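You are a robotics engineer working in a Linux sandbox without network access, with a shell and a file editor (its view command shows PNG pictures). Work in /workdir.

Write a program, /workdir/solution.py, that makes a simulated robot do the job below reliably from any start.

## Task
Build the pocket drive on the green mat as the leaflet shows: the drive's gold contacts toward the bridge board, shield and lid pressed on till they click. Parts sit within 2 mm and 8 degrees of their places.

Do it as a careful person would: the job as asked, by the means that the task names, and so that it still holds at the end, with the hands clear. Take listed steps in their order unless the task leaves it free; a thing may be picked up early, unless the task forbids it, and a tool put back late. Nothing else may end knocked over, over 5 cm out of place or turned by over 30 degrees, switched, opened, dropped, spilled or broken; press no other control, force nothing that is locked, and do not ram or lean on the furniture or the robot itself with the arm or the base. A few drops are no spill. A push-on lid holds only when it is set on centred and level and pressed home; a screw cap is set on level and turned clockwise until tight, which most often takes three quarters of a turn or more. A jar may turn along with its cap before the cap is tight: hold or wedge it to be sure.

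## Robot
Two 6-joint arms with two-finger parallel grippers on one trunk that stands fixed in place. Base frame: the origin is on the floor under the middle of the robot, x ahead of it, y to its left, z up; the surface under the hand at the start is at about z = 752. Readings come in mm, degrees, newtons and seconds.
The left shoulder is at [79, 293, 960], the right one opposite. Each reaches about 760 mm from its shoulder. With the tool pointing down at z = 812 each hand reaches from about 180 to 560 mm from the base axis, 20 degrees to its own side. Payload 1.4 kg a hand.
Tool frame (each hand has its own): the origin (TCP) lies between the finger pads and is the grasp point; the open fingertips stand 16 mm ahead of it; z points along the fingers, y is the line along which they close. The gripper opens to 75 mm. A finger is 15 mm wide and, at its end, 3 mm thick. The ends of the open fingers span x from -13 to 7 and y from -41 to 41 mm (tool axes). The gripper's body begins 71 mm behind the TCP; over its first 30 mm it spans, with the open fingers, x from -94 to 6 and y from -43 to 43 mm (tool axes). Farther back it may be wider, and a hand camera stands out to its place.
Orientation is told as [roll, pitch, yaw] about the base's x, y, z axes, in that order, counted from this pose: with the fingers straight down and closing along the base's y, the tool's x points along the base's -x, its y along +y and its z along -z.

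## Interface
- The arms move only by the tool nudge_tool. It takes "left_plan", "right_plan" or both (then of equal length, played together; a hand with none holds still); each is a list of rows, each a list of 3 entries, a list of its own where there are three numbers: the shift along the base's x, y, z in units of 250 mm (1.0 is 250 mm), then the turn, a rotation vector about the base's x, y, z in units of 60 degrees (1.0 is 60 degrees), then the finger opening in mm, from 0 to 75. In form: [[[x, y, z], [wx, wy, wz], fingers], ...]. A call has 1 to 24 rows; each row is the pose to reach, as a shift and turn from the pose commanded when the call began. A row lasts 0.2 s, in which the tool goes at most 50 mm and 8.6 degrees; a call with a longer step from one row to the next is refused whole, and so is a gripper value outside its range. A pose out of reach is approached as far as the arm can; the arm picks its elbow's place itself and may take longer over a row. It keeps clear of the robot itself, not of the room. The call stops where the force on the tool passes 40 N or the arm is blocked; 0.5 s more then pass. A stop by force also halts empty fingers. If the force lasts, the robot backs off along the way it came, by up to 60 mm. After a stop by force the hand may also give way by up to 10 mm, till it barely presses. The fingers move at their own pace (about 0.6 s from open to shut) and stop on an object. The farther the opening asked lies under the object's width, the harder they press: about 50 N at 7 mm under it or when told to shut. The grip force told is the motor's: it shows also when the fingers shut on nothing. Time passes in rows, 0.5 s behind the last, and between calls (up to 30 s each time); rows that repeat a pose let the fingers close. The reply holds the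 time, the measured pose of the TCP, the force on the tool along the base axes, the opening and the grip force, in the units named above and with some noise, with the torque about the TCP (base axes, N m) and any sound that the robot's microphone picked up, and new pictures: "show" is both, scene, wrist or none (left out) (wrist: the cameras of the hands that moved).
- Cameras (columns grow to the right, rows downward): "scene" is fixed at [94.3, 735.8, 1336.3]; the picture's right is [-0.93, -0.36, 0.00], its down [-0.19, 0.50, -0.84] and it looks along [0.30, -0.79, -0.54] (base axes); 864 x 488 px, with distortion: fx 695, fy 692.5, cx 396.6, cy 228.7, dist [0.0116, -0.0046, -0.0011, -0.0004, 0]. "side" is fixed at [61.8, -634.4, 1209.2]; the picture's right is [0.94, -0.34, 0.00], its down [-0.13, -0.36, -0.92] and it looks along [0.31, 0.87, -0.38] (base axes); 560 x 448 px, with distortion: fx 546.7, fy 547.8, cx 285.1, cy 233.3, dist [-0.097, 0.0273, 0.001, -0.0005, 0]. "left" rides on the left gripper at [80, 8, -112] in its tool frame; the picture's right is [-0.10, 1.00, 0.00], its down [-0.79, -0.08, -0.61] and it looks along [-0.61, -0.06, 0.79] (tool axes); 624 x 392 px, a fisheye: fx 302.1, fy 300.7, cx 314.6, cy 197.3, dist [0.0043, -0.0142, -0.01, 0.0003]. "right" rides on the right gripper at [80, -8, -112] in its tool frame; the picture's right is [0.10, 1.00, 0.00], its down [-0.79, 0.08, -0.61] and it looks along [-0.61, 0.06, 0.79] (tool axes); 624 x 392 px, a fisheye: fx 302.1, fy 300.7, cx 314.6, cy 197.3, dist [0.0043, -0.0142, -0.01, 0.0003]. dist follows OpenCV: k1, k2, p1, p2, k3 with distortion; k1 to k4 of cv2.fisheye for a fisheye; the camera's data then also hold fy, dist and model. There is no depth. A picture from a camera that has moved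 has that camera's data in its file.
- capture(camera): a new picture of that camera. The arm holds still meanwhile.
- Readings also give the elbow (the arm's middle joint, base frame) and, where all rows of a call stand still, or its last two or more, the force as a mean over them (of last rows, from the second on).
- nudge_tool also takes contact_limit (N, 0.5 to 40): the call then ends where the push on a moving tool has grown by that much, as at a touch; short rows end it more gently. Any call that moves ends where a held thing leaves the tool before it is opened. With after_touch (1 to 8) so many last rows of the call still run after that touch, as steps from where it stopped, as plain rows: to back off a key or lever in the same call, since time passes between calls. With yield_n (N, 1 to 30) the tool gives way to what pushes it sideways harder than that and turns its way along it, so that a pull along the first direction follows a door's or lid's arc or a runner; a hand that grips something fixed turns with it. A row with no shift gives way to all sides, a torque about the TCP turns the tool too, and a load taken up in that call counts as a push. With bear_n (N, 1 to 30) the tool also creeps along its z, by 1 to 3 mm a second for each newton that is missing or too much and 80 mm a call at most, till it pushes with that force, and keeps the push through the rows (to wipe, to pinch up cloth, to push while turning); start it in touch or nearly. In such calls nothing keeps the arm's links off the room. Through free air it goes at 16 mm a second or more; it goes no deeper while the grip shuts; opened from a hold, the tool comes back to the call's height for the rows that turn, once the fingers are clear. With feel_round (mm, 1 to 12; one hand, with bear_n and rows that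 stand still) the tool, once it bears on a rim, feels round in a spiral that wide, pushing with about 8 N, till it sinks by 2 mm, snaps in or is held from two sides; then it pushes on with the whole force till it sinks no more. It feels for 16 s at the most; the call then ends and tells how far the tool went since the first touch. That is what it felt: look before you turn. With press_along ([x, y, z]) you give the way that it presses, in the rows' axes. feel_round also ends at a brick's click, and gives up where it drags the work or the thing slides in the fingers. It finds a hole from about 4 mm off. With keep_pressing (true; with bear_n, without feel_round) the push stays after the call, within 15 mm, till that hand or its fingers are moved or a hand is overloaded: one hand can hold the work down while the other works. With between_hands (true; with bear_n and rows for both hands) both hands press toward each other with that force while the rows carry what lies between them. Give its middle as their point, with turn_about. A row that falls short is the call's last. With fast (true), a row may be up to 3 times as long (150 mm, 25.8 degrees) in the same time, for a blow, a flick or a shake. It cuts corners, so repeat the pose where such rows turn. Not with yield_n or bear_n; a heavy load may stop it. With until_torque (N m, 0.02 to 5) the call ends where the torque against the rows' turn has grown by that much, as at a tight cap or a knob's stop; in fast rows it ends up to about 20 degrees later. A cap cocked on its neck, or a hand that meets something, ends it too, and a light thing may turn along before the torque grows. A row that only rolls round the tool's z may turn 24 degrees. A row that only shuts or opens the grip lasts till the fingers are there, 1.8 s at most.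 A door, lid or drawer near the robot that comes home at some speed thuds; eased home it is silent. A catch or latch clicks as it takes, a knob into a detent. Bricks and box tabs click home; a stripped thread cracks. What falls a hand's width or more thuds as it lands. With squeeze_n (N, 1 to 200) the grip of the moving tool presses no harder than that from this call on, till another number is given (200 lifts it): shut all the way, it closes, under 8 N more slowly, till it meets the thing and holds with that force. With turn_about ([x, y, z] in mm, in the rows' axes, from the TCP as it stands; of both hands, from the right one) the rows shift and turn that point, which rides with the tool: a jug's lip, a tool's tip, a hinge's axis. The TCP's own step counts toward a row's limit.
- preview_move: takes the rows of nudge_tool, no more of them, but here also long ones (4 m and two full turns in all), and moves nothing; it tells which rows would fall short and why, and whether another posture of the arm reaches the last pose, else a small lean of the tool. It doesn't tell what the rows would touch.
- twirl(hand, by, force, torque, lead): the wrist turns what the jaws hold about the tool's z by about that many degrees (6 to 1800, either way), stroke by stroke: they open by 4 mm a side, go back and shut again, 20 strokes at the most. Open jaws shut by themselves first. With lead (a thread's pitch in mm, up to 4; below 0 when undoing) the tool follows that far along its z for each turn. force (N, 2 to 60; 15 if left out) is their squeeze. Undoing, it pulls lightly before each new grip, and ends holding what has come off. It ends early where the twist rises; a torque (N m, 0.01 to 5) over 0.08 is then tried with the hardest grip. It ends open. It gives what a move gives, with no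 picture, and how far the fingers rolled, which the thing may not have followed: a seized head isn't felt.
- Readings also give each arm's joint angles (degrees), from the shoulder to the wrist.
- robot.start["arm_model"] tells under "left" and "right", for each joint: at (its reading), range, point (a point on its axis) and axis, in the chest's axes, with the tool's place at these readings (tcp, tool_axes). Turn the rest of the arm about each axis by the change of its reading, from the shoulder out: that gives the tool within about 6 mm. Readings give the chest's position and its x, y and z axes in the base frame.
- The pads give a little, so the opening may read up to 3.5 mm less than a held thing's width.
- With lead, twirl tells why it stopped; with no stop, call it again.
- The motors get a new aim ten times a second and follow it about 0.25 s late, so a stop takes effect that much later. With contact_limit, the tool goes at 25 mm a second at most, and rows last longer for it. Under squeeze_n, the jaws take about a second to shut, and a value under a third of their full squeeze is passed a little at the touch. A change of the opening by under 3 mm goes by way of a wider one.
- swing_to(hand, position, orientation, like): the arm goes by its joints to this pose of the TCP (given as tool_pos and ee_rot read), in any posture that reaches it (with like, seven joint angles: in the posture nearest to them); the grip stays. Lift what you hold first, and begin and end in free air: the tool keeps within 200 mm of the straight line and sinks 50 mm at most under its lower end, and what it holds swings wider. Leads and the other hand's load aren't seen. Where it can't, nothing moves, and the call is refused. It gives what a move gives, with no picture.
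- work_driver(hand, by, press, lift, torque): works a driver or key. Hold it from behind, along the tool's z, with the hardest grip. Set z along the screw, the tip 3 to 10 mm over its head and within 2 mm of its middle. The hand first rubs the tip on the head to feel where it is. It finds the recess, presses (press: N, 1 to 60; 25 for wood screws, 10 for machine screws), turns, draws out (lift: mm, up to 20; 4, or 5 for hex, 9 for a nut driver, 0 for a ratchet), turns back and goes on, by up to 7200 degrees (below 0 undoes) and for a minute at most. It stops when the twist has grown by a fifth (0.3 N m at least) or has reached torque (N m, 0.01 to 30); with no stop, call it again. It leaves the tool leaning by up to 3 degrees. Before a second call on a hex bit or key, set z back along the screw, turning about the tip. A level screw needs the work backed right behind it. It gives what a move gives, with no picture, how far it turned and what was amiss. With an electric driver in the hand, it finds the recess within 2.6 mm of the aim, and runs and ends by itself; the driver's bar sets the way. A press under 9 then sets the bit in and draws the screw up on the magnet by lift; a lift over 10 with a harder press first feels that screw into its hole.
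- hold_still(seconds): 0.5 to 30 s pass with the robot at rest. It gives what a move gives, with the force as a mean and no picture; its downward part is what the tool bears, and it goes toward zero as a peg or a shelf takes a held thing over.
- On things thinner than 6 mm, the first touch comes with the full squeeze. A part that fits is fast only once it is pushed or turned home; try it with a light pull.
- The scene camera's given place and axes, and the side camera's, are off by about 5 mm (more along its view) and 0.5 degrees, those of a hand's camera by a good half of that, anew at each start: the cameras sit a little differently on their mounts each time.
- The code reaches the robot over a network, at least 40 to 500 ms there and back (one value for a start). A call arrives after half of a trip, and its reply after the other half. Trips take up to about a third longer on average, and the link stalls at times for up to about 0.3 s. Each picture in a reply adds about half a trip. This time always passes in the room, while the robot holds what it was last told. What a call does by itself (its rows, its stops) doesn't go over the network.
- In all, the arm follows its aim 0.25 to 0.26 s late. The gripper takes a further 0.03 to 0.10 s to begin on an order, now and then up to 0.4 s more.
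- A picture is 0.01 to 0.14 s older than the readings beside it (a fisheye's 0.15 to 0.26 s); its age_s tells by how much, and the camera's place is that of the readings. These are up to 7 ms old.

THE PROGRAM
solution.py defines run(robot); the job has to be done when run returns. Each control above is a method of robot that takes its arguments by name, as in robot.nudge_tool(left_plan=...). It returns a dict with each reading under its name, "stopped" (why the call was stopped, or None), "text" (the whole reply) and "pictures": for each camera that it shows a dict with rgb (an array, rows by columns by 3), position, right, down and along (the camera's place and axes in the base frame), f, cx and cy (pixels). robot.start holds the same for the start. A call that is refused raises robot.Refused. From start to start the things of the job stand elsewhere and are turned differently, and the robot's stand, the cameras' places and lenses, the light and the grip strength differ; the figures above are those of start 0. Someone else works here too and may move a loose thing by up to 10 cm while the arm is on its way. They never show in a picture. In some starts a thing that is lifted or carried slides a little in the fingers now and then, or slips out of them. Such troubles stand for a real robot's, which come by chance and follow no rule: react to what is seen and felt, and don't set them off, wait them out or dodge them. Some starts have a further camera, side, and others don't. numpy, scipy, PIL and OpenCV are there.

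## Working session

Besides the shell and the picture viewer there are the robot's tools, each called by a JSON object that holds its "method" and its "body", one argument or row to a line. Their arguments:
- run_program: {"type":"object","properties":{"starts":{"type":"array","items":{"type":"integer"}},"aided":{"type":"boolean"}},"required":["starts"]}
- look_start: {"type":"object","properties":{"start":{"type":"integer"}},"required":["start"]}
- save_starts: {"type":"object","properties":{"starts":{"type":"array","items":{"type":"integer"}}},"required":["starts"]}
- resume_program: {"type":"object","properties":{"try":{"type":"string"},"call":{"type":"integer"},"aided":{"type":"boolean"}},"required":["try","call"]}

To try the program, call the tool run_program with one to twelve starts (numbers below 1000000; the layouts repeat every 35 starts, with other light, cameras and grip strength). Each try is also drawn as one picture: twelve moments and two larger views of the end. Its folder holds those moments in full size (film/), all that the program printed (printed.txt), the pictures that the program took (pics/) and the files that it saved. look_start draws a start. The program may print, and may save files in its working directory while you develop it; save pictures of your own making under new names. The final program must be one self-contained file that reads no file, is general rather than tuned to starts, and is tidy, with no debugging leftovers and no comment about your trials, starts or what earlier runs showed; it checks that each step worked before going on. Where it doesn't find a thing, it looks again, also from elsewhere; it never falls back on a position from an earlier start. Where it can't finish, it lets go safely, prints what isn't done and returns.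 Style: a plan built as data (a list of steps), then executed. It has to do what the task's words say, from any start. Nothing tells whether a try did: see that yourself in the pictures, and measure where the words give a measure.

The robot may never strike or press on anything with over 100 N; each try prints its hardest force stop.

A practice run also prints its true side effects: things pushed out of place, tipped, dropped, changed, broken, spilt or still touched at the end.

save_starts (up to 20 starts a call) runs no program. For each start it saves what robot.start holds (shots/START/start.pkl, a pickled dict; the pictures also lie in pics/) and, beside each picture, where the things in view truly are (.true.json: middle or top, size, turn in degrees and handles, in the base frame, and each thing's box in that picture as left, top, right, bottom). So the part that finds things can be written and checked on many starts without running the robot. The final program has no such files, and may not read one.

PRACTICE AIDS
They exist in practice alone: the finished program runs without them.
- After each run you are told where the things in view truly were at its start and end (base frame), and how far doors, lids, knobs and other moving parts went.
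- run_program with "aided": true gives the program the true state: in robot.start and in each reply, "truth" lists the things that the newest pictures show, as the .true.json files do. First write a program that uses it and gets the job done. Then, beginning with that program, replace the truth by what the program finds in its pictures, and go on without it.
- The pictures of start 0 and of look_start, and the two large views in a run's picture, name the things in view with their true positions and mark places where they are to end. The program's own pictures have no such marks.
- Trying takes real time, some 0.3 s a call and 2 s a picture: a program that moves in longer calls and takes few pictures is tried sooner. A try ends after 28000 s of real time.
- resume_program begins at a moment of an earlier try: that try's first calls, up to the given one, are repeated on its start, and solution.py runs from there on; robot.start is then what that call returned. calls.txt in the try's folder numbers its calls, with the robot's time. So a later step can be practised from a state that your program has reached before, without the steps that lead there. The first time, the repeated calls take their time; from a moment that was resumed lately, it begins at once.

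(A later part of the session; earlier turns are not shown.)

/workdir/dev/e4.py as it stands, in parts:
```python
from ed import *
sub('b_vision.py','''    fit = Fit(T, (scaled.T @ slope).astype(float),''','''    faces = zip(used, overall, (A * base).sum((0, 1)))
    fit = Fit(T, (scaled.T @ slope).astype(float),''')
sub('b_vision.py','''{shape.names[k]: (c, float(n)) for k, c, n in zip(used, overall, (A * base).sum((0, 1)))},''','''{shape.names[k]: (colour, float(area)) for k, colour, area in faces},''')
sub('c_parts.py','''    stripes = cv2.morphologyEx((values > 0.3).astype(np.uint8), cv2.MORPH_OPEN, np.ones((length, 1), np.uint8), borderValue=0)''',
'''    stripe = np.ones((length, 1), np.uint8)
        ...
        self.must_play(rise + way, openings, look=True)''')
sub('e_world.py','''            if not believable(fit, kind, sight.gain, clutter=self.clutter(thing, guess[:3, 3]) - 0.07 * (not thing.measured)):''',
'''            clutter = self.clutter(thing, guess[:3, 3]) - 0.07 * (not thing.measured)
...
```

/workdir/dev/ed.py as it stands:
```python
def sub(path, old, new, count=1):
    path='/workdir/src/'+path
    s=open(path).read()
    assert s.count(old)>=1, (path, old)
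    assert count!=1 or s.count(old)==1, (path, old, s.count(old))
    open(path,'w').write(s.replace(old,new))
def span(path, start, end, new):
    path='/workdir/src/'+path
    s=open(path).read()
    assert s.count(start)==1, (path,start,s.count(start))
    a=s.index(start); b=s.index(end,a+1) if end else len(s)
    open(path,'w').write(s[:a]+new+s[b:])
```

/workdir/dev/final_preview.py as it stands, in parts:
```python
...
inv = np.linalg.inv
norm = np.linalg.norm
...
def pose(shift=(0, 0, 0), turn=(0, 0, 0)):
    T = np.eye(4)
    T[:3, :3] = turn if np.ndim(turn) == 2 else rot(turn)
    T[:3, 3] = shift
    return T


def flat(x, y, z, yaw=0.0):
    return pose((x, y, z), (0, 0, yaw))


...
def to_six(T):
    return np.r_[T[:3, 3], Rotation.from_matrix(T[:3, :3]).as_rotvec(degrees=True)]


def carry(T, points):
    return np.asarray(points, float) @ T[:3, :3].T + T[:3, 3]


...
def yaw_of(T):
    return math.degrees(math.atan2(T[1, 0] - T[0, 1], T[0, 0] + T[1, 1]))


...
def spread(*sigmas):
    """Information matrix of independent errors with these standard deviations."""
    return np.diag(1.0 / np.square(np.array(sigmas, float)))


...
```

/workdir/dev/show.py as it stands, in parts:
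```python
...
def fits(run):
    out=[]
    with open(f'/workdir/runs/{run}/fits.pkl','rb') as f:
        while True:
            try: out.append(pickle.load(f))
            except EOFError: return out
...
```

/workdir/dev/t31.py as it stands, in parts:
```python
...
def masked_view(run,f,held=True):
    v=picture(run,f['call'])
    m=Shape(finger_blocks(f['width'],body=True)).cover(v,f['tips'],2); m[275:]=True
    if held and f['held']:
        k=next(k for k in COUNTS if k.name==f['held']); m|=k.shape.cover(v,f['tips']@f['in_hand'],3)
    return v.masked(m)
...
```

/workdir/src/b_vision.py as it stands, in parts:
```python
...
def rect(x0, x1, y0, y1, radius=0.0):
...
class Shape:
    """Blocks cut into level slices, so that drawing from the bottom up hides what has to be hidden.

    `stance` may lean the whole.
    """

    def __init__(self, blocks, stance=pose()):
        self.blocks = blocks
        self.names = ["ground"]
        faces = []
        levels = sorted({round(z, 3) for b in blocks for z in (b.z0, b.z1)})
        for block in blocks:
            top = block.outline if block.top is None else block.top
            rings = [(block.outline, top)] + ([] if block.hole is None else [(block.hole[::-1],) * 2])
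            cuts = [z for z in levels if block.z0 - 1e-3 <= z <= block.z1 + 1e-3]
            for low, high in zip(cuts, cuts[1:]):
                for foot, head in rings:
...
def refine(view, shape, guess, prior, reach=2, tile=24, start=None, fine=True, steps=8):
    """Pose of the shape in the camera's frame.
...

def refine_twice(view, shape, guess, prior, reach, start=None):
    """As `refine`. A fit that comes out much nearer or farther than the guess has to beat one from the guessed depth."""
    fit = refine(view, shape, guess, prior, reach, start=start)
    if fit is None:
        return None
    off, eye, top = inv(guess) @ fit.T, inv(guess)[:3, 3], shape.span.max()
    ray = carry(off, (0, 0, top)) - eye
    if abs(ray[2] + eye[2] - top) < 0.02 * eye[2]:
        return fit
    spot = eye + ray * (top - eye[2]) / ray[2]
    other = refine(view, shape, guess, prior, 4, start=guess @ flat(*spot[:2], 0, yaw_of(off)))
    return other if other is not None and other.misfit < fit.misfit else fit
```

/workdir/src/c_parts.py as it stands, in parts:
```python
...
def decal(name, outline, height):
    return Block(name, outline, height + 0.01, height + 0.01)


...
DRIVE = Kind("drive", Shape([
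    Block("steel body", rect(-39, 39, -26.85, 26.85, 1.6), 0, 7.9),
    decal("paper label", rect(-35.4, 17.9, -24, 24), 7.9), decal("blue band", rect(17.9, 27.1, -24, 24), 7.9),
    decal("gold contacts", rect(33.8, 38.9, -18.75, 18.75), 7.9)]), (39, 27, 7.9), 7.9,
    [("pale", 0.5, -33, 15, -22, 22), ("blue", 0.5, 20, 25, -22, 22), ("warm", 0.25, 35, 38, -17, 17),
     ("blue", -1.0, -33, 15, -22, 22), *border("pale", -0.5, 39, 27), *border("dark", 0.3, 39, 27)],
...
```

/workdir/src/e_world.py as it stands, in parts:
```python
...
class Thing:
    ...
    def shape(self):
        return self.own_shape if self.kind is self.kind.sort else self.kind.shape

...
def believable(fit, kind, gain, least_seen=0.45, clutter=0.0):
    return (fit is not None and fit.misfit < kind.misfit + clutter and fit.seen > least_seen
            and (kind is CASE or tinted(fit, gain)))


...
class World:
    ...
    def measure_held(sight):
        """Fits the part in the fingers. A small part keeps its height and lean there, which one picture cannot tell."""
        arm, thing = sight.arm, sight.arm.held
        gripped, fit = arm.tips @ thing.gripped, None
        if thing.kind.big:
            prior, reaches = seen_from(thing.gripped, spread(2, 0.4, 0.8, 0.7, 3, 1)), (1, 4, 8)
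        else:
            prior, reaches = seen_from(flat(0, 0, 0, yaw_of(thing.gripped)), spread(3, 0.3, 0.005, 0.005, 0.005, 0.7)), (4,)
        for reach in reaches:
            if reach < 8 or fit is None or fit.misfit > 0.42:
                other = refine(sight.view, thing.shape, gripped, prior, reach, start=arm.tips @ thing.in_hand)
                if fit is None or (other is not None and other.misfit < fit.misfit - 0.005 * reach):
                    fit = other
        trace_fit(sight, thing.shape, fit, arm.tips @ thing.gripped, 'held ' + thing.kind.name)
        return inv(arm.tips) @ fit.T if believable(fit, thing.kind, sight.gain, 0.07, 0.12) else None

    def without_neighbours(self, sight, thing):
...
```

```bash
cd /workdir/dev; cp -r ../src ../src_v6; cat > e1.py <<'EOF'
from ed import *
span('b_vision.py','def refine_twice(',None,'''def refine_twice(view, shape, guess, prior, reach, start=None):
    """As `refine`, but against a second fit where one outline may have been taken for another.

    That is so where a label runs close to the edge, or where the fit comes out much nearer or farther than the guess.
    """
    fit = refine(view, shape, guess, prior, reach, start=start)
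    if fit is None:
        return None
    off, eye, top = inv(guess) @ fit.T, inv(guess)[:3, 3], shape.span.max()
    ray = carry(off, (0, 0, top)) - eye
    if abs(ray[2] + eye[2] - top) > 0.02 * eye[2]:
        spot = eye + ray * (top - eye[2]) / ray[2]
        other = refine(view, shape, guess, prior, 4, start=guess @ flat(*spot[:2], 0, yaw_of(off)))
        fit = other if other is not None and other.misfit < fit.misfit else fit
    bare = shape.bare and refine(view, shape.bare, guess, prior, 8, start=fit.T)
    other = bare and refine(view, shape, guess, prior, 0, start=bare.T)
    return other if other and other.explained > 1.1 * fit.explained and other.misfit < fit.misfit else fit
''')
sub('b_vision.py','''    `stance` may lean the whole.
    """

    def __init__(self, blocks, stance=pose()):
        self.blocks = blocks
''','''    `stance` may lean the whole. `bare` is the same shape without its paper label, if it has one.
    """

    def __init__(self, blocks, stance=pose(), labelled=False):
        self.blocks = blocks
        self.bare = Shape([b for b in blocks if not b.name.startswith("paper")]) if labelled else None
''')
sub('c_parts.py','''decal("gold contacts", rect(33.8, 38.9, -18.75, 18.75), 7.9)]), (39, 27, 7.9), 7.9,''','''decal("gold contacts", rect(33.8, 38.9, -18.75, 18.75), 7.9)], labelled=True), (39, 27, 7.9), 7.9,''')
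sub('e_world.py','''        return inv(arm.tips) @ fit.T if believable(fit, thing.kind, sight.gain, 0.07, 0.12) else None
''','''        good = fit is not None and fit.seen > 0.07 and fit.misfit < thing.kind.misfit + (0.24 if thing.kind.big else 0.16)
        return inv(arm.tips) @ fit.T if good else None
''')
EOF
python e1.py; cat > t92.py <<'EOF'
from t31 import *
run=sys.argv[1]
for f in fits(run):
    if f['tag'] in ('measure drive','hunt drive') and f['T'] is not None:
        v=masked_view(run,f); g=f['guess']; prior=spread(4,4,4,1.5,1.5,2)
        a=refine(v,DRIVE.shape,g,prior,2,start=f['T'])
        b=refine_twice(v,DRIVE.shape,g,prior,2,start=f['T'])
        print(f['call'],f['arm'][0],int(norm(g[:3,3])),*[f"| {to_six(inv(g)@x.T)[:3].round(1)} {x.misfit:.2f} {x.explained/1e3:.0f}" for x in (a,b)])
EOF
ls ../runs | grep 029; python t92.py 029_start128 | head -40
```

```text
029_start111
029_start114
029_start116
029_start124
029_start127
029_start128
029_start131
029_start133
029_start134
029_start135
029_start136
029_start137
8 l 240 | [ 0.   0.  -0.1] 0.26 35527 | [ 0.   0.  -0.1] 0.26 35527
9 l 239 | [0.9 1.6 0.1] 0.28 33301 | [0.9 1.6 0.1] 0.28 33301
10 l 192 | [ 4.9  1.7 -1.9] 0.25 56816 | [ 4.9  1.7 -1.9] 0.25 56816
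17 r 221 | [-0.2 -0.7 -0.9] 0.27 15808 | [-0.2 -0.7 -0.9] 0.27 15808
60 r 225 | [-1.1 -1.2  2. ] 0.27 21157 | [-1.1 -1.2  2. ] 0.27 21157
102 l 213 | [-10.3  -1.8   7.6] 0.33 32963 | [ 2.5  2.8 -2.1] 0.26 46441
110 l 245 | [ 1.6  0.4 -2. ] 0.29 34232 | [ 1.6  0.4 -2. ] 0.29 34232
111 l 179 | [ 0.7  2.7 -4.3] 0.30 45462 | [ 0.7  2.8 -4.3] 0.30 45204
113 l 208 | [ 3.4  1.5 -1.8] 0.45 25977 | [ 6.1  1.7 -2.5] 0.30 39865
121 l 189 | [-0.6  1.8 -2.7] 0.28 53387 | [-0.6  1.8 -2.7] 0.28 53387
156 l 169 | [-3.1  1.2  6.8] 0.29 23770 | [ 2.9  1.9 -1.2] 0.23 34551
157 l 173 | [-1.6 -0.1  3.7] 0.30 23381 | [ 4.6  0.5 -4.9] 0.24 32374
173 r 183 | [-1.   0.8 -0.1] 0.36 17230 | [-1.   0.8 -0.1] 0.36 17230
184 r 166 | [ 1.4  0.1 -0.9] 0.24 32843 | [ 1.4  0.1 -0.9] 0.24 32843
```

```bash
cd /workdir; cat dev/tr.sh; V='update|view|tips' W=150 dev/tr.sh 029_start116 150 200 | head -90
```

```text
#!/bin/sh
# tr.sh RUN FROM TO : trace lines of these calls, shortened
awk -v a=${2:-0} -v b=${3:-9999} '$1>=a && $1<=b' /workdir/runs/$1/trace.txt | sed -E 's/ +/ /g; s/\[ /[/g; s/ \]/]/g; s/ q \[[^]]*\]//; s/(lower case half|blue corner |green bridge |brass chip |small bare |ribbed case )/ /' | grep -v -E "${V:-^$}" | cut -c1-${W:-170}
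150 . l 502.60 [335. -55.6 775.3 -120.] miss [1.1 0.7 1.5] F [0.2 0.1 0.3] w 53.40 27.50 PIC 
150 held drive [0.17 0.12 -0.31 -0.05 -0.82 0.07] 0.42 0.89
150 truth half 341,-43 y60 t0 z0 | board in 42.5,0.3 y1 t0 z4 | drive in -12.0,-1.2 y0 t5 z16
150 drive hover 39 [1.06 -0.76 0.54 -0.11 -0.16 -0.03]
151 . l 506.60 [334.6 -56.4 774.9 -120.] miss [1.1 0.1 1.3] F [-0.2 1.1 0.5] w 53.40 27.40 PIC 
151 held drive [0.16 0.14 -0.35 -0. -0.84 0.06] 0.42 0.89
151 truth half 341,-43 y60 t0 z0 | board in 42.5,0.3 y1 t0 z4 | drive in -12.9,-1.7 y0 t5 z16
151 drive hover 39 [0.03 -0.71 0.32 -0.13 -0.17 -0.02]
152 . l 510.10 [334.4 -56.2 775.5 -120.] miss [1. 0.4 1.9] F [0.1 0.8 -0.6] w 53.40 27.60 PIC 
152 held drive [0.11 0.17 -0.42 0.04 -0.75 0.05] 0.40 0.89
152 truth half 341,-43 y60 t0 z0 | board in 42.5,0.3 y1 t0 z4 | drive in -13.4,-0.8 y0 t6 z16
152 drive hover 39 [-0.09 0.11 0.72 -0.12 0.22 0.04]
153 . l 512.40 [333.9 -55.4 767.8 -119.9] miss [0.6 1.2 1.4] F [-0.5 -0.3 0.3] w 53.40 27.80 PIC 
153 held drive [0.16 0.2 -0.3 0.09 -0.77 0.] 0.41 0.90
153 truth half 341,-43 y60 t0 z0 | board in 42.5,0.3 y1 t0 z4 | drive in -12.5,-0.3 y0 t6 z8
153 hooked [-1.76 0.72 7.81 -0.02 4.6 -0.14] 4.68 pressing 0.06
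154 . l 515.40 [335. -53. 765.6 -119.8] miss [-0.4 0.7 4.2] F [-0.4 -0.4 6.5] w 53.40 27.90 PIC 
154 held drive [0.21 0.16 -0.27 -0.1 -0.73 0.04] 0.42 0.90
154 truth half 341,-43 y60 t0 z0 | board in 42.5,0.3 y1 t0 z4 | drive in -11.3,1.6 y0 t6 z7
154 slid in [-0.43 1.7 6.5 -0.08 4.63 0.04] 3.35 9.65 pressing 2.90
155 . l 518.80 [334.2 -56.1 773.6 -120.] miss [0.1 0.5 0.2] F [-2.8 3.6 0.6] w 53.40 27.60 PIC 
155 held drive [0.15 0.16 -0.38 -0.06 -0.75 0.07] 0.40 0.90
155 truth half 341,-43 y60 t0 z0 | board in 42.5,0.3 y1 t0 z4 | drive in -11.2,-0.7 y0 t6 z14
155 drive hover 39 [1.47 -0.16 -0.34 0.11 -0.14 0.24]
156 . l 522.10 [335. -56.9 774.8 -119.8] miss [0.9 0.1 1.1] F [0.3 -0.4 -0.5] w 53.40 27.70 PIC 
156 held drive [0.18 0.15 -0.29 -0.03 -0.78 0.06] 0.42 0.90
156 truth half 341,-43 y60 t0 z0 | board in 42.5,0.3 y1 t0 z4 | drive in -12.0,-1.2 y0 t6 z14
156 drive hover 39 [0.06 -0.94 -0.26 -0.08 -0.07 0.22]
157 . l 526.40 [334.1 -56.7 775. -120.1] miss [0.3 0.1 1.4] F [-0.2 0.7 1.2] w 53.40 27.50 PIC 
157 held drive [0.09 0.15 -0.44 -0.08 -0.7 0.1] 0.41 0.90
157 truth half 341,-43 y60 t0 z0 | board in 42.5,0.3 y1 t0 z4 | drive in -12.5,-0.3 y0 t6 z15
157 drive hover 39 [-0.07 0.73 -0.55 0.1 0.24 -0.03]
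158 . l 529.80 [334.6 -56.5 775.3 -120.] miss [0.7 0.2 1.6] F [-0.1 0.1 0.5] w 53.40 27.40 PIC 
158 held drive [0.11 0.16 -0.43 -0.06 -0.74 0.07] 0.41 0.90
158 truth half 341,-43 y60 t0 z0 | board in 42.5,0.3 y1 t0 z4 | drive in -13.4,-0.8 y0 t6 z16
158 drive hover 39 [-0.27 -0.15 0.49 0.06 0.22 0.01]
159 . l 532.40 [334.6 -57. 766.7 -120.1] miss [0.7 -0.2 -0.] F [-2.5 3. -0.5] w 53.40 27.70 PIC 
159 held drive [0.2 0.2 -0.26 0.05 -0.75 0.03] 0.41 0.90
159 truth half 341,-43 y60 t0 z0 | board in 42.5,0.3 y1 t0 z4 | drive in -13.4,-0.8 y0 t6 z7
159 hooked [-2.49 -0.21 7.25 0.24 4.58 -0.11] 4.13 pressing -1.28
160 . l 535.50 [336. -55.8 765.3 -119.9] miss [0.4 -2. 3.9] F [-2.4 2.1 5.6] w 53.40 27.10 PIC 
160 held drive [-0.04 0.18 -0.48 -0.09 0.28 0.01] 0.41 0.90
160 truth half 341,-43 y60 t0 z0 | board in 42.5,0.3 y1 t0 z4 | drive in -13.4,-0.8 y0 t7 z6
160 slid in [-2.76 -0.56 5.51 -0.22 5.92 -0.06] 1.47 9.54 pressing 2.65
161 . l 539.50 [333.8 -56.2 774.8 -120.1] miss [-0.2 -0.3 1.1] F [0. -1.2 -0.6] w 53.40 27.70 PIC 
161 held drive [-0.03 0.15 -0.53 -0.22 0.17 0.09] 0.40 0.90
161 truth half 341,-43 y60 t0 z0 | board in 42.5,0.3 y1 t0 z4 | drive in -12.5,-0.3 y0 t6 z15
161 drive hover 39 [0.3 0.22 -0.29 -0.12 0.19 0.06]
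162 . l 542.00 [334. -55.7 768.3 -120.] miss [-0.7 -0.6 1.] F [-0.3 0.9 0.2] w 53.40 27.70 PIC 
162 held drive [0.11 0.16 -0.31 -0.1 0.1 -0.] 0.40 0.90
162 truth half 341,-43 y60 t0 z0 | board in 42.5,0.3 y1 t0 z4 | drive in -12.5,-0.3 y0 t6 z9
162 hooked [-1.91 0.81 8.42 -0. 4.61 -0.06] 5.29 pressing -0.18
163 . l 545.40 [335.7 -53.7 764.8 -119.8] miss [-0.1 -0.7 3.3] F [-2.7 1.7 6.6] w 53.40 27.60 PIC 
163 held drive [-0.09 0.2 -0.43 -0.17 1.13 0.01] 0.40 0.90
163 truth half 341,-43 y60 t0 z0 | board in 42.5,0.3 y1 t0 z4 | drive in -13.0,0.6 y0 t7 z6
163 slid in [-2.01 1.01 5.5 -0.16 5.7 -0.02] 1.62 9.39 pressing 2.11
164 . l 548.90 [334.7 -56.2 775.1 -119.9] miss [-0.3 -0.6 1.4] F [0.4 1.3 0.1] w 53.40 27.40 PIC 
164 held drive [-0.09 0.14 -0.53 -0.41 1.07 0.07] 0.38 0.90
164 truth half 341,-43 y60 t0 z0 | board in 42.5,0.3 y1 t0 z4 | drive in -12.0,-1.2 y0 t6 z15
164 drive hover 39 [1.3 -0.58 -0.08 0.07 0.19 0.35]
165 . l 552.60 [334.6 -56.6 774.1 -119.9] miss [-0.1 -0.9 0.5] F [-1.4 1.3 0.1] w 53.40 27.00 PIC 
165 held drive [-0.12 0.15 -0.59 -0.35 1.09 0.08] 0.38 0.90
165 truth half 341,-43 y60 t0 z0 | board in 42.5,0.3 y1 t0 z4 | drive in -13.4,-0.8 y0 t6 z15
165 drive hover 39 [-1.02 -0.01 -1.09 -0.04 -0.01 0.15]
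166 . l 554.90 [333.6 -57. 768.9 -120.] miss [-0.9 -1.3 0.8] F [0.6 -0.1 0.4] w 53.40 27.50 PIC 
166 held drive [-0.07 0.17 -0.48 -0.28 1.04 0.04] 0.38 0.90
166 truth half 341,-43 y60 t0 z0 | board in 42.5,0.3 y1 t0 z4 | drive in -13.9,0.1 y0 t6 z9
166 hooked [-3.59 0.52 8.94 0.01 4.43 0.02] 5.93 pressing -0.30
167 . l 557.80 [335.2 -54. 765.9 -119.6] miss [-1.2 -1.7 4.1] F [-1. 0. 4.9] w 53.40 27.30 PIC 
167 held drive [-0.03 0.2 -0.36 -0.26 1.17 -0.01] 0.39 0.90
167 truth half 341,-43 y60 t0 z0 | board in 42.5,0.3 y1 t0 z4 | drive in -13.0,0.6 y0 t6 z7
167 slid in [-2.82 1.36 6.66 -0.03 4.63 -0.08] 3.51 9.81 pressing 3.06
168 . l 561.20 [335.1 -56.1 774.9 -119.6] miss [-0.3 -1.2 1.2] F [0.3 0.2 0.2] w 53.40 27.50 PIC 
168 held drive [-0.09 0.15 -0.5 -0.33 1.2 0.04] 0.37 0.90
168 truth half 341,-43 y61 t0 z0 | board in 42.5,-0.4 y0 t0 z4 | drive in -12.0,-1.0 y0 t6 z15
168 drive hover 39 [1.09 -0.42 -0.46 0.03 -0.03 0.47]
169 . l 564.70 [334.4 -56. 775. -120.3] miss [-0.8 -1.1 1.1] F [0.7 0.9 0.7] w 53.00 25.60 PIC 
169 held drive [-0.13 0.23 -3.45 -0.35 3.86 0.01] 0.35 0.90
169 truth half 341,-43 y61 t0 z0 | board in 42.5,-0.4 y0 t0 z4 | drive in -13.4,-0.6 y-1 t9 z11
169 drive hover 39 [-0.1 0.29 -3.05 -0.12 2.69 -0.24]
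170 . l 567.00 [334.6 -56. 770.8 -120.2] miss [-0.9 -1.5 0.6] F [-0.5 0. 1.] w 53.00 26.30 PIC 
170 held drive [-0.08 0.28 -3.38 -0.12 3.89 -0.08] 0.36 0.90
170 truth half 341,-43 y61 t0 z0 | board in 42.5,-0.4 y0 t0 z4 | drive in -13.4,-0.6 y-1 t9 z7
170 hooked [-2.74 0.44 8.23 0.17 7.21 -0.36] 3.32 pressing -0.52
171 . l 570.30 [336.7 -52.9 767.8 -119.6] miss [-0.3 -0.9 3.1] F [-0.4 0.9 3.1] w 53.00 25.80 PIC 
171 held drive [-0.16 0.24 -3.39 -0.3 4.1 -0.06] 0.37 0.90
171 truth half 341,-43 y61 t0 z0 | board in 42.5,-0.4 y0 t0 z4 | drive in -11.2,-0.5 y-1 t6 z6
171 slid in [-0.16 0.48 5.32 -0.16 4.77 0.03] 2.07 8.57 pressing 1.99
171 TROUBLE the drive does not go into its place 
172 . l 573.20 [336.1 -53.6 768.1 -119.7] miss [-0.2 -0.8 3.1] F [-0.3 -0.3 3.] w 53.00 25.90 
```

```bash
cd /workdir; cat src/f_plan.py
```

```text
# ---------------------------------------------------------------- choosing arms, grips and places

PITCHES = (0, 8, -8, 16, -16, 24, -24, 32, -31, 38, 46)
ROLLS = {DRIVE: (0, 2.5, -2.5, 5, -5, 9, -9, 13, -13), LID: (0, 2, -2, 4, -4, 6.5, -6.5)}
PICK_GAPS, RELEASE_GAP = (12.0, 6.5), 5.5
DETOUR = 6.0
VIEW_HEIGHT, NEIGHBOURS = TABLE + 38.0, TABLE + 48.0
# The lower edges of the fingers' roots, the gripper's body and the camera, in the hand's frame.
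BULK = np.array([(x, y, 68.0) for x in (-6, 94) for y in (-45, -15, 15, 45)] + [(66, y, 62.0) for y in (-30, 0, 30)]
                + [(x, y, z) for x, z in ((-90, 120.0), (-108, 134.0)) for y in (-20, 20)])

OVERSHOOT = 2.5
TOUCH_SPOT = (-11.0, 0.0, FLOOR)
# The lid and the drive go in one end first. Their ways, as (shift outward, height, lean) of that end's edge:
LID_EDGE, LID_HOOKED = 53.2, (2.0, 3.0, 4.5)
LID_WAY = [(0.0, 3.0, 4.5), (-2.2, 3.0, 4.5), (-4.5, 3.0, 4.5), (-5.0, 2.2, 3.0), (-5.0, 1.4, 1.5), (-4.8, 0.0, 0.0),
           (-4.6, -OVERSHOOT, 0.0)]
DRIVE_HOVER, DRIVE_HOOKED = (-2.3, 12.0, 4.5), (-2.3, 5.5, 4.5)
DRIVE_WAY_IN = [(-0.3, 5.5, 4.5), (1.6, 5.5, 4.5), (1.6, 5.0, 4.5), (1.4, 2.5, 4.5), (1.2, 0.0, 4.5)]
DRIVE_WAY_DOWN = [(0.8, -0.5, 3.0), (0.5, -1.0, 1.5), (0.3, -1.5, 0.0), (0.3, -OVERSHOOT, 0.0)]


def end_first(seat, edge, step):
    """A part's pose near its seat, with the end at x = `edge` lower than the other."""
    (shift, height, lean), way = step, np.sign(edge)
    return seat @ pose((edge + shift * way, 0, height), (0, lean * way, 0)) @ flat(-edge, 0, 0)


def lid_aside(seat, grip):
    """A pose of the held lid from which the camera sees one end of the case."""
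    return moved(seat, (0, 0, 14.0)) @ grip @ flat(24, 0, 0) @ inv(grip)


def stations(kind, seat, grip):
    """The poses in the case, besides its seat, that a part passes while it is fitted."""
    if kind is LID:
        return [lid_aside(seat, grip), end_first(seat, LID_EDGE, LID_HOOKED)]
    if kind is DRIVE:
        return [end_first(seat, edge * kind.half[0], DRIVE_HOOKED) for edge in (1, -1)]
    return [pose(TOUCH_SPOT, seat[:3, :3])]


@functools.lru_cache(None)
def finger_points(opening):
    """Points on the lower part of both fingers, in the hand's frame."""
    points = []
    for z in (0, 1, 3, 5, 8, 12, 18, 25, 36, 48, 58):
        back, thickness = (np.interp(z, (0, 1, 25, 58), sizes) for sizes in ((4.8, 6.7, 26.9, 49), (2.3, 2.7, 7.5, 20.7)))
        for share in np.linspace(0, 1, 6):
            outer = thickness + share * (min(thickness, 3) - thickness)
            points += [(share * (back + 5.5) - 5.5, s * (opening / 2 + y), z) for s in (1, -1) for y in (0, outer)]
    return np.array(points)


class Grips:
    """All ways to hold a kind of part. Those that lean or are off centre cost more; they serve to reach farther.

    `picks` are the hand poses for taking the part up; they differ from `poses` where the hand rolls sideways for that.
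    """

    def __init__(self, kind):
        ways = []
        for number, hold in enumerate(kind.holds):
            T, width = hold.pose, hold.width
            slides = (0, 14, -14, 28, -28) + (40, -40) * (kind is not DRIVE) if width > 50 else (0,)
            pitches = [pitch for pitch in PITCHES if abs(pitch) <= hold.pitch]
            for pitch, slide, roll in itertools.product(pitches, slides, ROLLS.get(kind, (0,))):
                raised = max(0.0, 5.5 * abs(math.sin(math.radians(pitch))) - hold.sink)
                lean = pose((slide, 0, raised), (0, -pitch, 0))
                sink = max(0.0, T[2, 3] + width / 2 * abs(math.sin(math.radians(roll))) - kind.half[2] + 3.2)
                cost = hold.cost + (pitch / 9) ** 2 + (slide / 16) ** 2 + T[2, 3] / 10 + 2.5 * abs(roll)
                ways.append((T @ lean, T @ pose((0, 0, -sink * bool(roll)), (roll, 0, 0)) @ lean, width, cost, number,
                             hold.firm and abs(pitch) <= 8 and abs(slide) <= 14 and not roll))
        self.poses, self.picks, self.widths, self.costs, self.holds, self.exact = map(np.array, zip(*ways))
        self.on_pick = [np.array([carry(T, np.vstack([finger_points(min(75.0, width + gap)), BULK]))
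                                  for T, width in zip(self.picks, self.widths)]) for gap in PICK_GAPS]

    def fingers(self, gap):
        return np.array([carry(T, finger_points(width + gap)) for T, width in zip(self.poses, self.widths)])


@dataclass
class Move:
    """One arm takes a part by a grip to a goal: a spot on the mat or, if `seat` is given, a seat in the case."""
    cost: float
    arm: Arm
    thing: Thing
    hold: int
    pick: np.ndarray
    grip: np.ndarray
    width: float
    opening: float
    goal: np.ndarray
    seat: np.ndarray = None
    final: bool = True


class Planner:
    def __init__(self, world):
        self.world = world
        self.grips = {kind: Grips(kind) for kinds in LIES.values() for kind in kinds}

    def strain(self, arm, hands, margin=0.0):
        """Cost of true hand poses: 0 well within reach, infinite out of it or too near the leaflet's stand."""
        room = arm.room(hands) - margin
        bulk = BULK @ np.swapaxes(hands[..., :3, :3], -1, -2) + hands[..., None, :3, 3]
        low, high = self.world.mat_bounds()
        clear = (bulk[..., 0] - 0.4 * (bulk[..., 2] - TABLE) < high[0] + 30).all(-1)
        costs = np.where((room > 3) & clear, np.square(np.maximum(0, 14 - room) / 7), np.inf)
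        if bulk[..., 2].min() < NEIGHBOURS:
            beside = ((bulk[..., 2] < NEIGHBOURS) & ((bulk[..., 1] < low[1] - 15) | (bulk[..., 1] > high[1] + 15))).any(-1)
            costs = costs + 30.0 * (beside | hits(bulk, self.world.boxes(), 6.0))
            costs = costs + np.where(bulk[..., 2].min(-1) < TABLE + 7, np.inf, 0)
        shortfalls = sum((norm(hands[..., :3, 3] - T[:3, 3], axis=-1) < 25)
                         & (norm(hands[..., :3, :3] - T[:3, :3], axis=(-2, -1)) < 0.35) for T in arm.shortfalls)
        return costs + np.where(shortfalls > 1, np.inf, 15.0 * shortfalls)

    def goal_strain(self, arm, kind, goals, grips, seat=None):
        """Cost of holding a part at goals. If these are poses of a seat, the work round it has to be in reach too."""
        if seat is None:
            return self.strain(arm, goals @ grips)
        return np.max([self.strain(arm, goals @ grips, 7.0)]
                      + [self.strain(arm, goals @ (inv(seat) @ T @ grips)) for T in stations(kind, seat, grips)], 0)

    def crowding(self, thing):
        """For each opening and each grip, the cost of what stands in the fingers' way where a thing lies."""
        place, costs = thing.place, []
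        boxes = self.world.boxes(thing, thing.middle) + [(place @ T, half) for T, half in thing.riders]
        boxes = [(T, half) for T, half in boxes if norm(T[:2, 3] - place[:2, 3]) < 130 + norm(half[:2])]
        for points in self.grips[thing.kind].on_pick:
            fingers = carry(place, points)
            costs.append(2.0 * len(costs) + 2.0 * hits(fingers, boxes, 4.0)
                         + 30.0 * hits(fingers, boxes, 0.5) + np.where(fingers[..., 2].min(1) < TABLE - 1, np.inf, 0))
        return np.array(costs)

    def pick_costs(self, arm, thing, crowding):
        """Cost of each grip on a thing where it lies."""
        grips = self.grips[thing.kind]
        failures = sum(12.0 * (grips.holds == hold) for hold in thing.failed_holds)
        return grips.costs + crowding.min(0) + failures + self.strain(arm, thing.place @ grips.picks)

    def seat_costs(self, kind, seat):
        """Cost of each grip at a seat: the fingers have to find room, and the camera has to see the case."""
        grips = self.grips[kind]
        earlier = [k for k in list(SEATS)[:list(SEATS).index(kind)] if not self.world.inside(k)]
        to_come = [block.at(T) for k in earlier for T in SEATS[k][:COUNTS[k]] for block in k.shape.blocks]
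        boxes = [box for block in self.world.case.shape.blocks + to_come for box in block_boxes(block)]
        fingers = carry(seat, np.concatenate([grips.fingers(0), grips.fingers(RELEASE_GAP)], 1)[grips.exact])
        hidden = np.maximum(0, inv(seat @ grips.poses[grips.exact])[:, 0, 3]) / 12
        costs = np.full(len(grips.exact), np.inf)
        costs[grips.exact] = np.where(hits(fingers, boxes, 0.5), np.inf, hidden + 1.5 * hits(fingers, boxes, 1.5))
        return costs

    def carry_costs(self, arm, kind, costs, goals, seat=None):
        """Cost of each goal with each grip; only the cheapest grips are worked out."""
        chosen = [i for i in np.argsort(costs)[:16] if np.isfinite(costs[i])]
        total = np.full((len(goals), len(costs)), np.inf)
        for i in chosen:
            total[:, i] = costs[i] + self.goal_strain(arm, kind, goals, self.grips[kind].poses[i], seat)
        return total

    def best_move(self, thing, goals, extra=0.0, grip_costs=0.0, seat=None):
        """The cheapest move of a thing to one of these goals, each with its extra cost."""
        grips, crowding, moves = self.grips[thing.kind], self.crowding(thing), []
        for arm in self.world.arms:
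            costs = self.carry_costs(arm, thing.kind, self.pick_costs(arm, thing, crowding) + grip_costs, goals, seat)
            costs += np.reshape(extra, (-1, 1)) + 0.3 * (arm is not self.world.active)
            goal, i = np.unravel_index(costs.argmin(), costs.shape)
            opening = min(75.0, grips.widths[i] + PICK_GAPS[crowding[:, i].argmin()])
            moves.append(Move(costs[goal, i], arm, thing, grips.holds[i], grips.picks[i], grips.poses[i], grips.widths[i],
                              opening, goals[goal], seat))
        return min(moves, key=lambda move: move.cost)

    def elbow_room(self, thing, spots):
        """For each pose of a thing, how far the bare mat would reach round it."""
        plot, room, half = self.world.plot, self.world.free_room(thing), thing.kind.half
        outline = np.array([(x * half[0], y * half[1], 0, 1) for x in np.linspace(-1, 1, 7) for y in (-1, 0, 1)])
        cells = np.round(((spots @ outline.T)[:, :2] - plot.corner[:, None]) / plot.step).astype(int)
        return room[np.clip(cells[:, 0], 0, room.shape[0] - 1), np.clip(cells[:, 1], 0, room.shape[1] - 1)].min(1)

    def free_spots(self, thing, ample=34.0):
        """Poses on the mat where a thing would lie with room for the fingers round it, and how cramped they are."""
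        low, high = self.world.mat_bounds()
        spots = np.array([flat(x, y, TABLE, yaw) for x in np.arange(low[0] + 30, high[0] - 30, 18)
                          for y in np.arange(low[1] + 30, high[1] - 30, 18) for yaw in range(0, 360, 30)])
        least = self.elbow_room(thing, spots)
        roomy = least >= min(16, least.max())
        return spots[roomy], np.square(np.maximum(0, ample - least[roomy]) / 12) + np.where(least.max() < 6, np.inf, 0)

    def handy_spots(self, thing, ample=34.0):
        """Free spots, a cost for how cramped and far they are, and one that is low where both arms get at them well."""
        spots, cramped = self.free_spots(thing, ample)
        reach = [self.strain(arm, spots @ self.grips[thing.kind].poses[0]) for arm in self.world.arms]
        far = norm(spots[:, :2, 3] - thing.place[:2, 3], axis=1) / 300
        return spots, cramped + far, np.minimum(reach, 10).sum(0)

    def onward_costs(self, kind, spots, targets):
        """For each spot, the least cost of taking a part from there to one of the (goal, grip costs, seat) targets."""
        grips, best = self.grips[kind], np.full(len(spots), np.inf)
        for arm in self.world.arms:
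            at_goal = np.min([grips.costs + costs + self.goal_strain(arm, kind, goal, grips.poses, seat)
                              for goal, costs, seat in targets], 0)
            best = np.minimum(best, self.carry_costs(arm, kind, at_goal, spots).min(1))
        return best

    def by_way_of_mat(self, thing, targets):
        """The move to a free spot from which the targets are best reached; failing that, to a handier spot."""
        spots, costs, unhandy = self.handy_spots(thing)
        onward = np.minimum(self.onward_costs(thing.kind, spots, targets), 30 + unhandy)
        move = self.best_move(thing, spots, costs + onward)
        move.cost, move.final = move.cost + DETOUR, False
        return move

    def toward_seat(self, things, seats):
        """The next move that gets one of these things into one of these seats."""
        targets = [(self.world.case.place @ seat, self.seat_costs(things[0].kind, seat), seat) for seat in seats]
        moves = [self.best_move(thing, goal[None], 0.0, costs, seat) for thing in things for goal, costs, seat in targets]
        if min(move.cost for move in moves) > DETOUR + 1:
            moves += [self.by_way_of_mat(thing, targets) for thing in things]
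        return min(moves, key=lambda move: move.cost)

    def tips(self, kind):
        """The poses in which a lying part is set down to fall toward upright, and the cost of each grip for that."""
        grips = self.grips[kind]
        for vector in kind.turns:
            turn = pose(turn=vector)
            turn[2, 3] = -carry(turn, kind.shape.points)[:, 2].min()
            after = turn @ grips.poses
            fitting = (np.abs(grips.poses[:, :3, 1] @ vector) > 0.9 * norm(vector)) & (after[:, 2, 2] > 0.68)
            fitting &= (after[:, 2, :3] @ BULK.T + after[:, 2, 3:]).min(1) > 7
            yield turn, np.where(fitting, 0.0, np.inf)

    def toward_upright(self, thing):
        """The next move for an upset part: tipped over toward upright if that can be done, else onto the free mat."""
        kind, tips = thing.kind, list(self.tips(thing.kind))
        spots, costs, unhandy = self.handy_spots(thing, 60.0 if tips else 34.0)
        if tips and tilt_of(thing.place) < 22:
            move = min((self.best_move(thing, spots @ turn, costs + unhandy / 2, fitting) for turn, fitting in tips),
                       key=lambda move: move.cost)
            if move.cost < 55:
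                return move
        onward = [self.carry_costs(arm, kind, self.grips[kind].costs + fitting, spots).min(1)
                  for arm in self.world.arms for _, fitting in tips]
        onward = np.minimum(np.min(onward, 0), 80) if tips else 0.0
        return self.best_move(thing, spots, 2 * costs + unhandy + onward)

    def rest_for(self, arm):
        """A free spot for the part that an arm holds."""
        thing = arm.held
        spots, costs, unhandy = self.handy_spots(thing)
        costs = costs + unhandy / 2 + self.strain(arm, spots @ thing.move.grip)
        if not np.isfinite(costs.min()):
            raise Trouble(f"there is no free place within reach for the {thing.kind.name}")
        return dataclasses.replace(thing.move, goal=spots[costs.argmin()], seat=None)

    def site_costs(self, sites, todo):
        """For each pose of the case, about what the work that is left would cost. `todo` holds (kind, seats) pairs."""
        total = np.zeros(len(sites))
        crowding = {thing: self.crowding(thing) for thing in self.world.known()}
        picks = {(arm, thing): self.pick_costs(arm, thing, crowding[thing]) for arm in self.world.arms for thing in crowding}
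        for kind, seats in todo:
            best = np.full(len(sites), np.inf)
            for seat in seats:
                at_seat = self.seat_costs(kind, seat)
                for arm in self.world.arms:
                    direct = np.min([picks[arm, t] for t in self.world.known(kind)] + [self.grips[kind].costs + DETOUR], 0)
                    best = np.minimum(best, self.carry_costs(arm, kind, direct + at_seat, sites @ seat, seat).min(1))
            total += best
        return total

    def toward_site(self, todo, content):
        """The next move of the case toward a good place to build, or None if it may stay.

        If `content`, it stays wherever the work can be done at all.
        """
        case = self.world.case
        stay = self.site_costs(case.place[None], todo)[0]
        if content and np.isfinite(stay):
            return None
        spots, cramped = self.free_spots(case)
        costs = self.site_costs(spots, todo) + cramped
        if stay <= costs.min() + 2 * DETOUR and np.isfinite(stay):
            return None
        if not np.isfinite(costs).any():
            raise Trouble("there is no free place within reach for the case")
        move = self.best_move(case, spots, costs)
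        if move.cost > costs.min() + 40:
            move = self.by_way_of_mat(case, [(spots[i], costs[i] - costs.min(), None) for i in np.argsort(costs)[:12]])
        return None if stay <= move.cost + DETOUR / 2 and np.isfinite(stay) else move

    def presser(self, top):
        """(arm, hand pose) for pressing down on a spot."""
        hands = np.array([top @ flat(0, 0, 0, yaw) for yaw in range(0, 360, 45)])
        options = [(cost + 1.5 * (arm is not self.world.active) + abs(wrap(yaw_of(hand) - yaw_of(arm.hand))) / 60, arm, hand)
                   for arm in self.world.arms if self.world.close_looks[arm] >= 4
                   for cost, hand in zip(self.strain(arm, hands), hands)]
        cost, arm, hand = min(options, key=lambda option: option[0])
        if not np.isfinite(cost):
            raise Trouble("the spot to press is out of reach")
        return arm, hand

    def dragger(self, thing):
        """(arm, hand pose on top of a large part, shift) for sliding the part nearer over the bare mat."""
        place, options = thing.place, []
        shifts = np.array([turn_about(2, angle)[:, 0] * length for angle in range(0, 360, 15) for length in (25, 50, 75)])
        cramped = sum(np.maximum(0, limit - self.elbow_room(thing, np.array([moved(place, share * s) for s in shifts])))
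                      for share, limit in ((0.5, 6), (1.0, 16)))
        for arm in self.world.arms:
            out = place[:2, 3] - arm.base[:2]
            best = np.argmin(norm(out + shifts[:, :2], axis=1) + 4 * cramped)
            top = carry(place, (0, 0, FLOOR if thing.kind is CASE else thing.kind.half[2]))
            for pitch, turn, inward in itertools.product((16, 24, 32, 38, 46), (0, 20, -20), (-20, 0, 15)):
                spot = top + (*(-inward * out / norm(out)), 5.5 * math.sin(math.radians(pitch)))
                hand = flat(*spot, math.degrees(math.atan2(out[1], out[0])) + turn) @ pose(turn=(0, -pitch, 0))
                strain = self.strain(arm, np.array([hand, moved(hand, shifts[best])])).sum()
                options.append((strain + (pitch / 20) ** 2 + abs(turn) / 20 + inward / 4 + norm(out + shifts[best, :2]) / 10,
                                arm, hand, shifts[best]))
        cost, *option = min(options, key=lambda option: option[0])
        if not (np.isfinite(cost) and thing.kind.big and place[2, 3] < TABLE + 1):
            raise Trouble(f"no way was found to move the {thing.kind.name}")
        return option

    def viewpoint(self, arm, point, distance, unlike=(), lean=0.0):
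        """(cost, hand pose) from which the arm's camera sees a point well, if possible turned away from some yaws."""
        eye, hands, costs = inv(arm.tips)[:3, 3], [], []
        leans = [*itertools.product((0, 12, 24, -12), (0,), (16, 25)), (36, 0, 16), (42, 0, 16)]
        leans += itertools.product((0, 18), (25, -25, 40, -40), (20,))
        for (pitch, roll, slant), yaw in itertools.product(leans, range(0, 360, 15)):
            ray = np.array([math.sin(math.radians(slant)), 0, -math.cos(math.radians(slant))])
            turn = turn_about(2, yaw) @ turn_about(0, roll) @ turn_about(1, -pitch)
            hands.append(pose(point - turn @ (eye + distance * ray), turn))
            hands[-1][2, 3] = max(hands[-1][2, 3], VIEW_HEIGHT + 0.6 * abs(roll))
            alike = sum(max(0, 90 - abs(wrap(yaw - other))) / 15 for other in unlike)
            costs.append(((pitch - lean) / 12) ** 2 + (roll / 10) ** 2 + slant / 30 + alike)
        hands = np.array(hands)
        joints = arm.joints_for(hands)
        costs = costs + self.strain(arm, hands) + np.abs(joints - arm.joints).mean(1) / 40 + np.abs(joints[:, 5]) / 150
        return costs.min() + 1.5 * (arm is not self.world.active), hands[costs.argmin()]
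```

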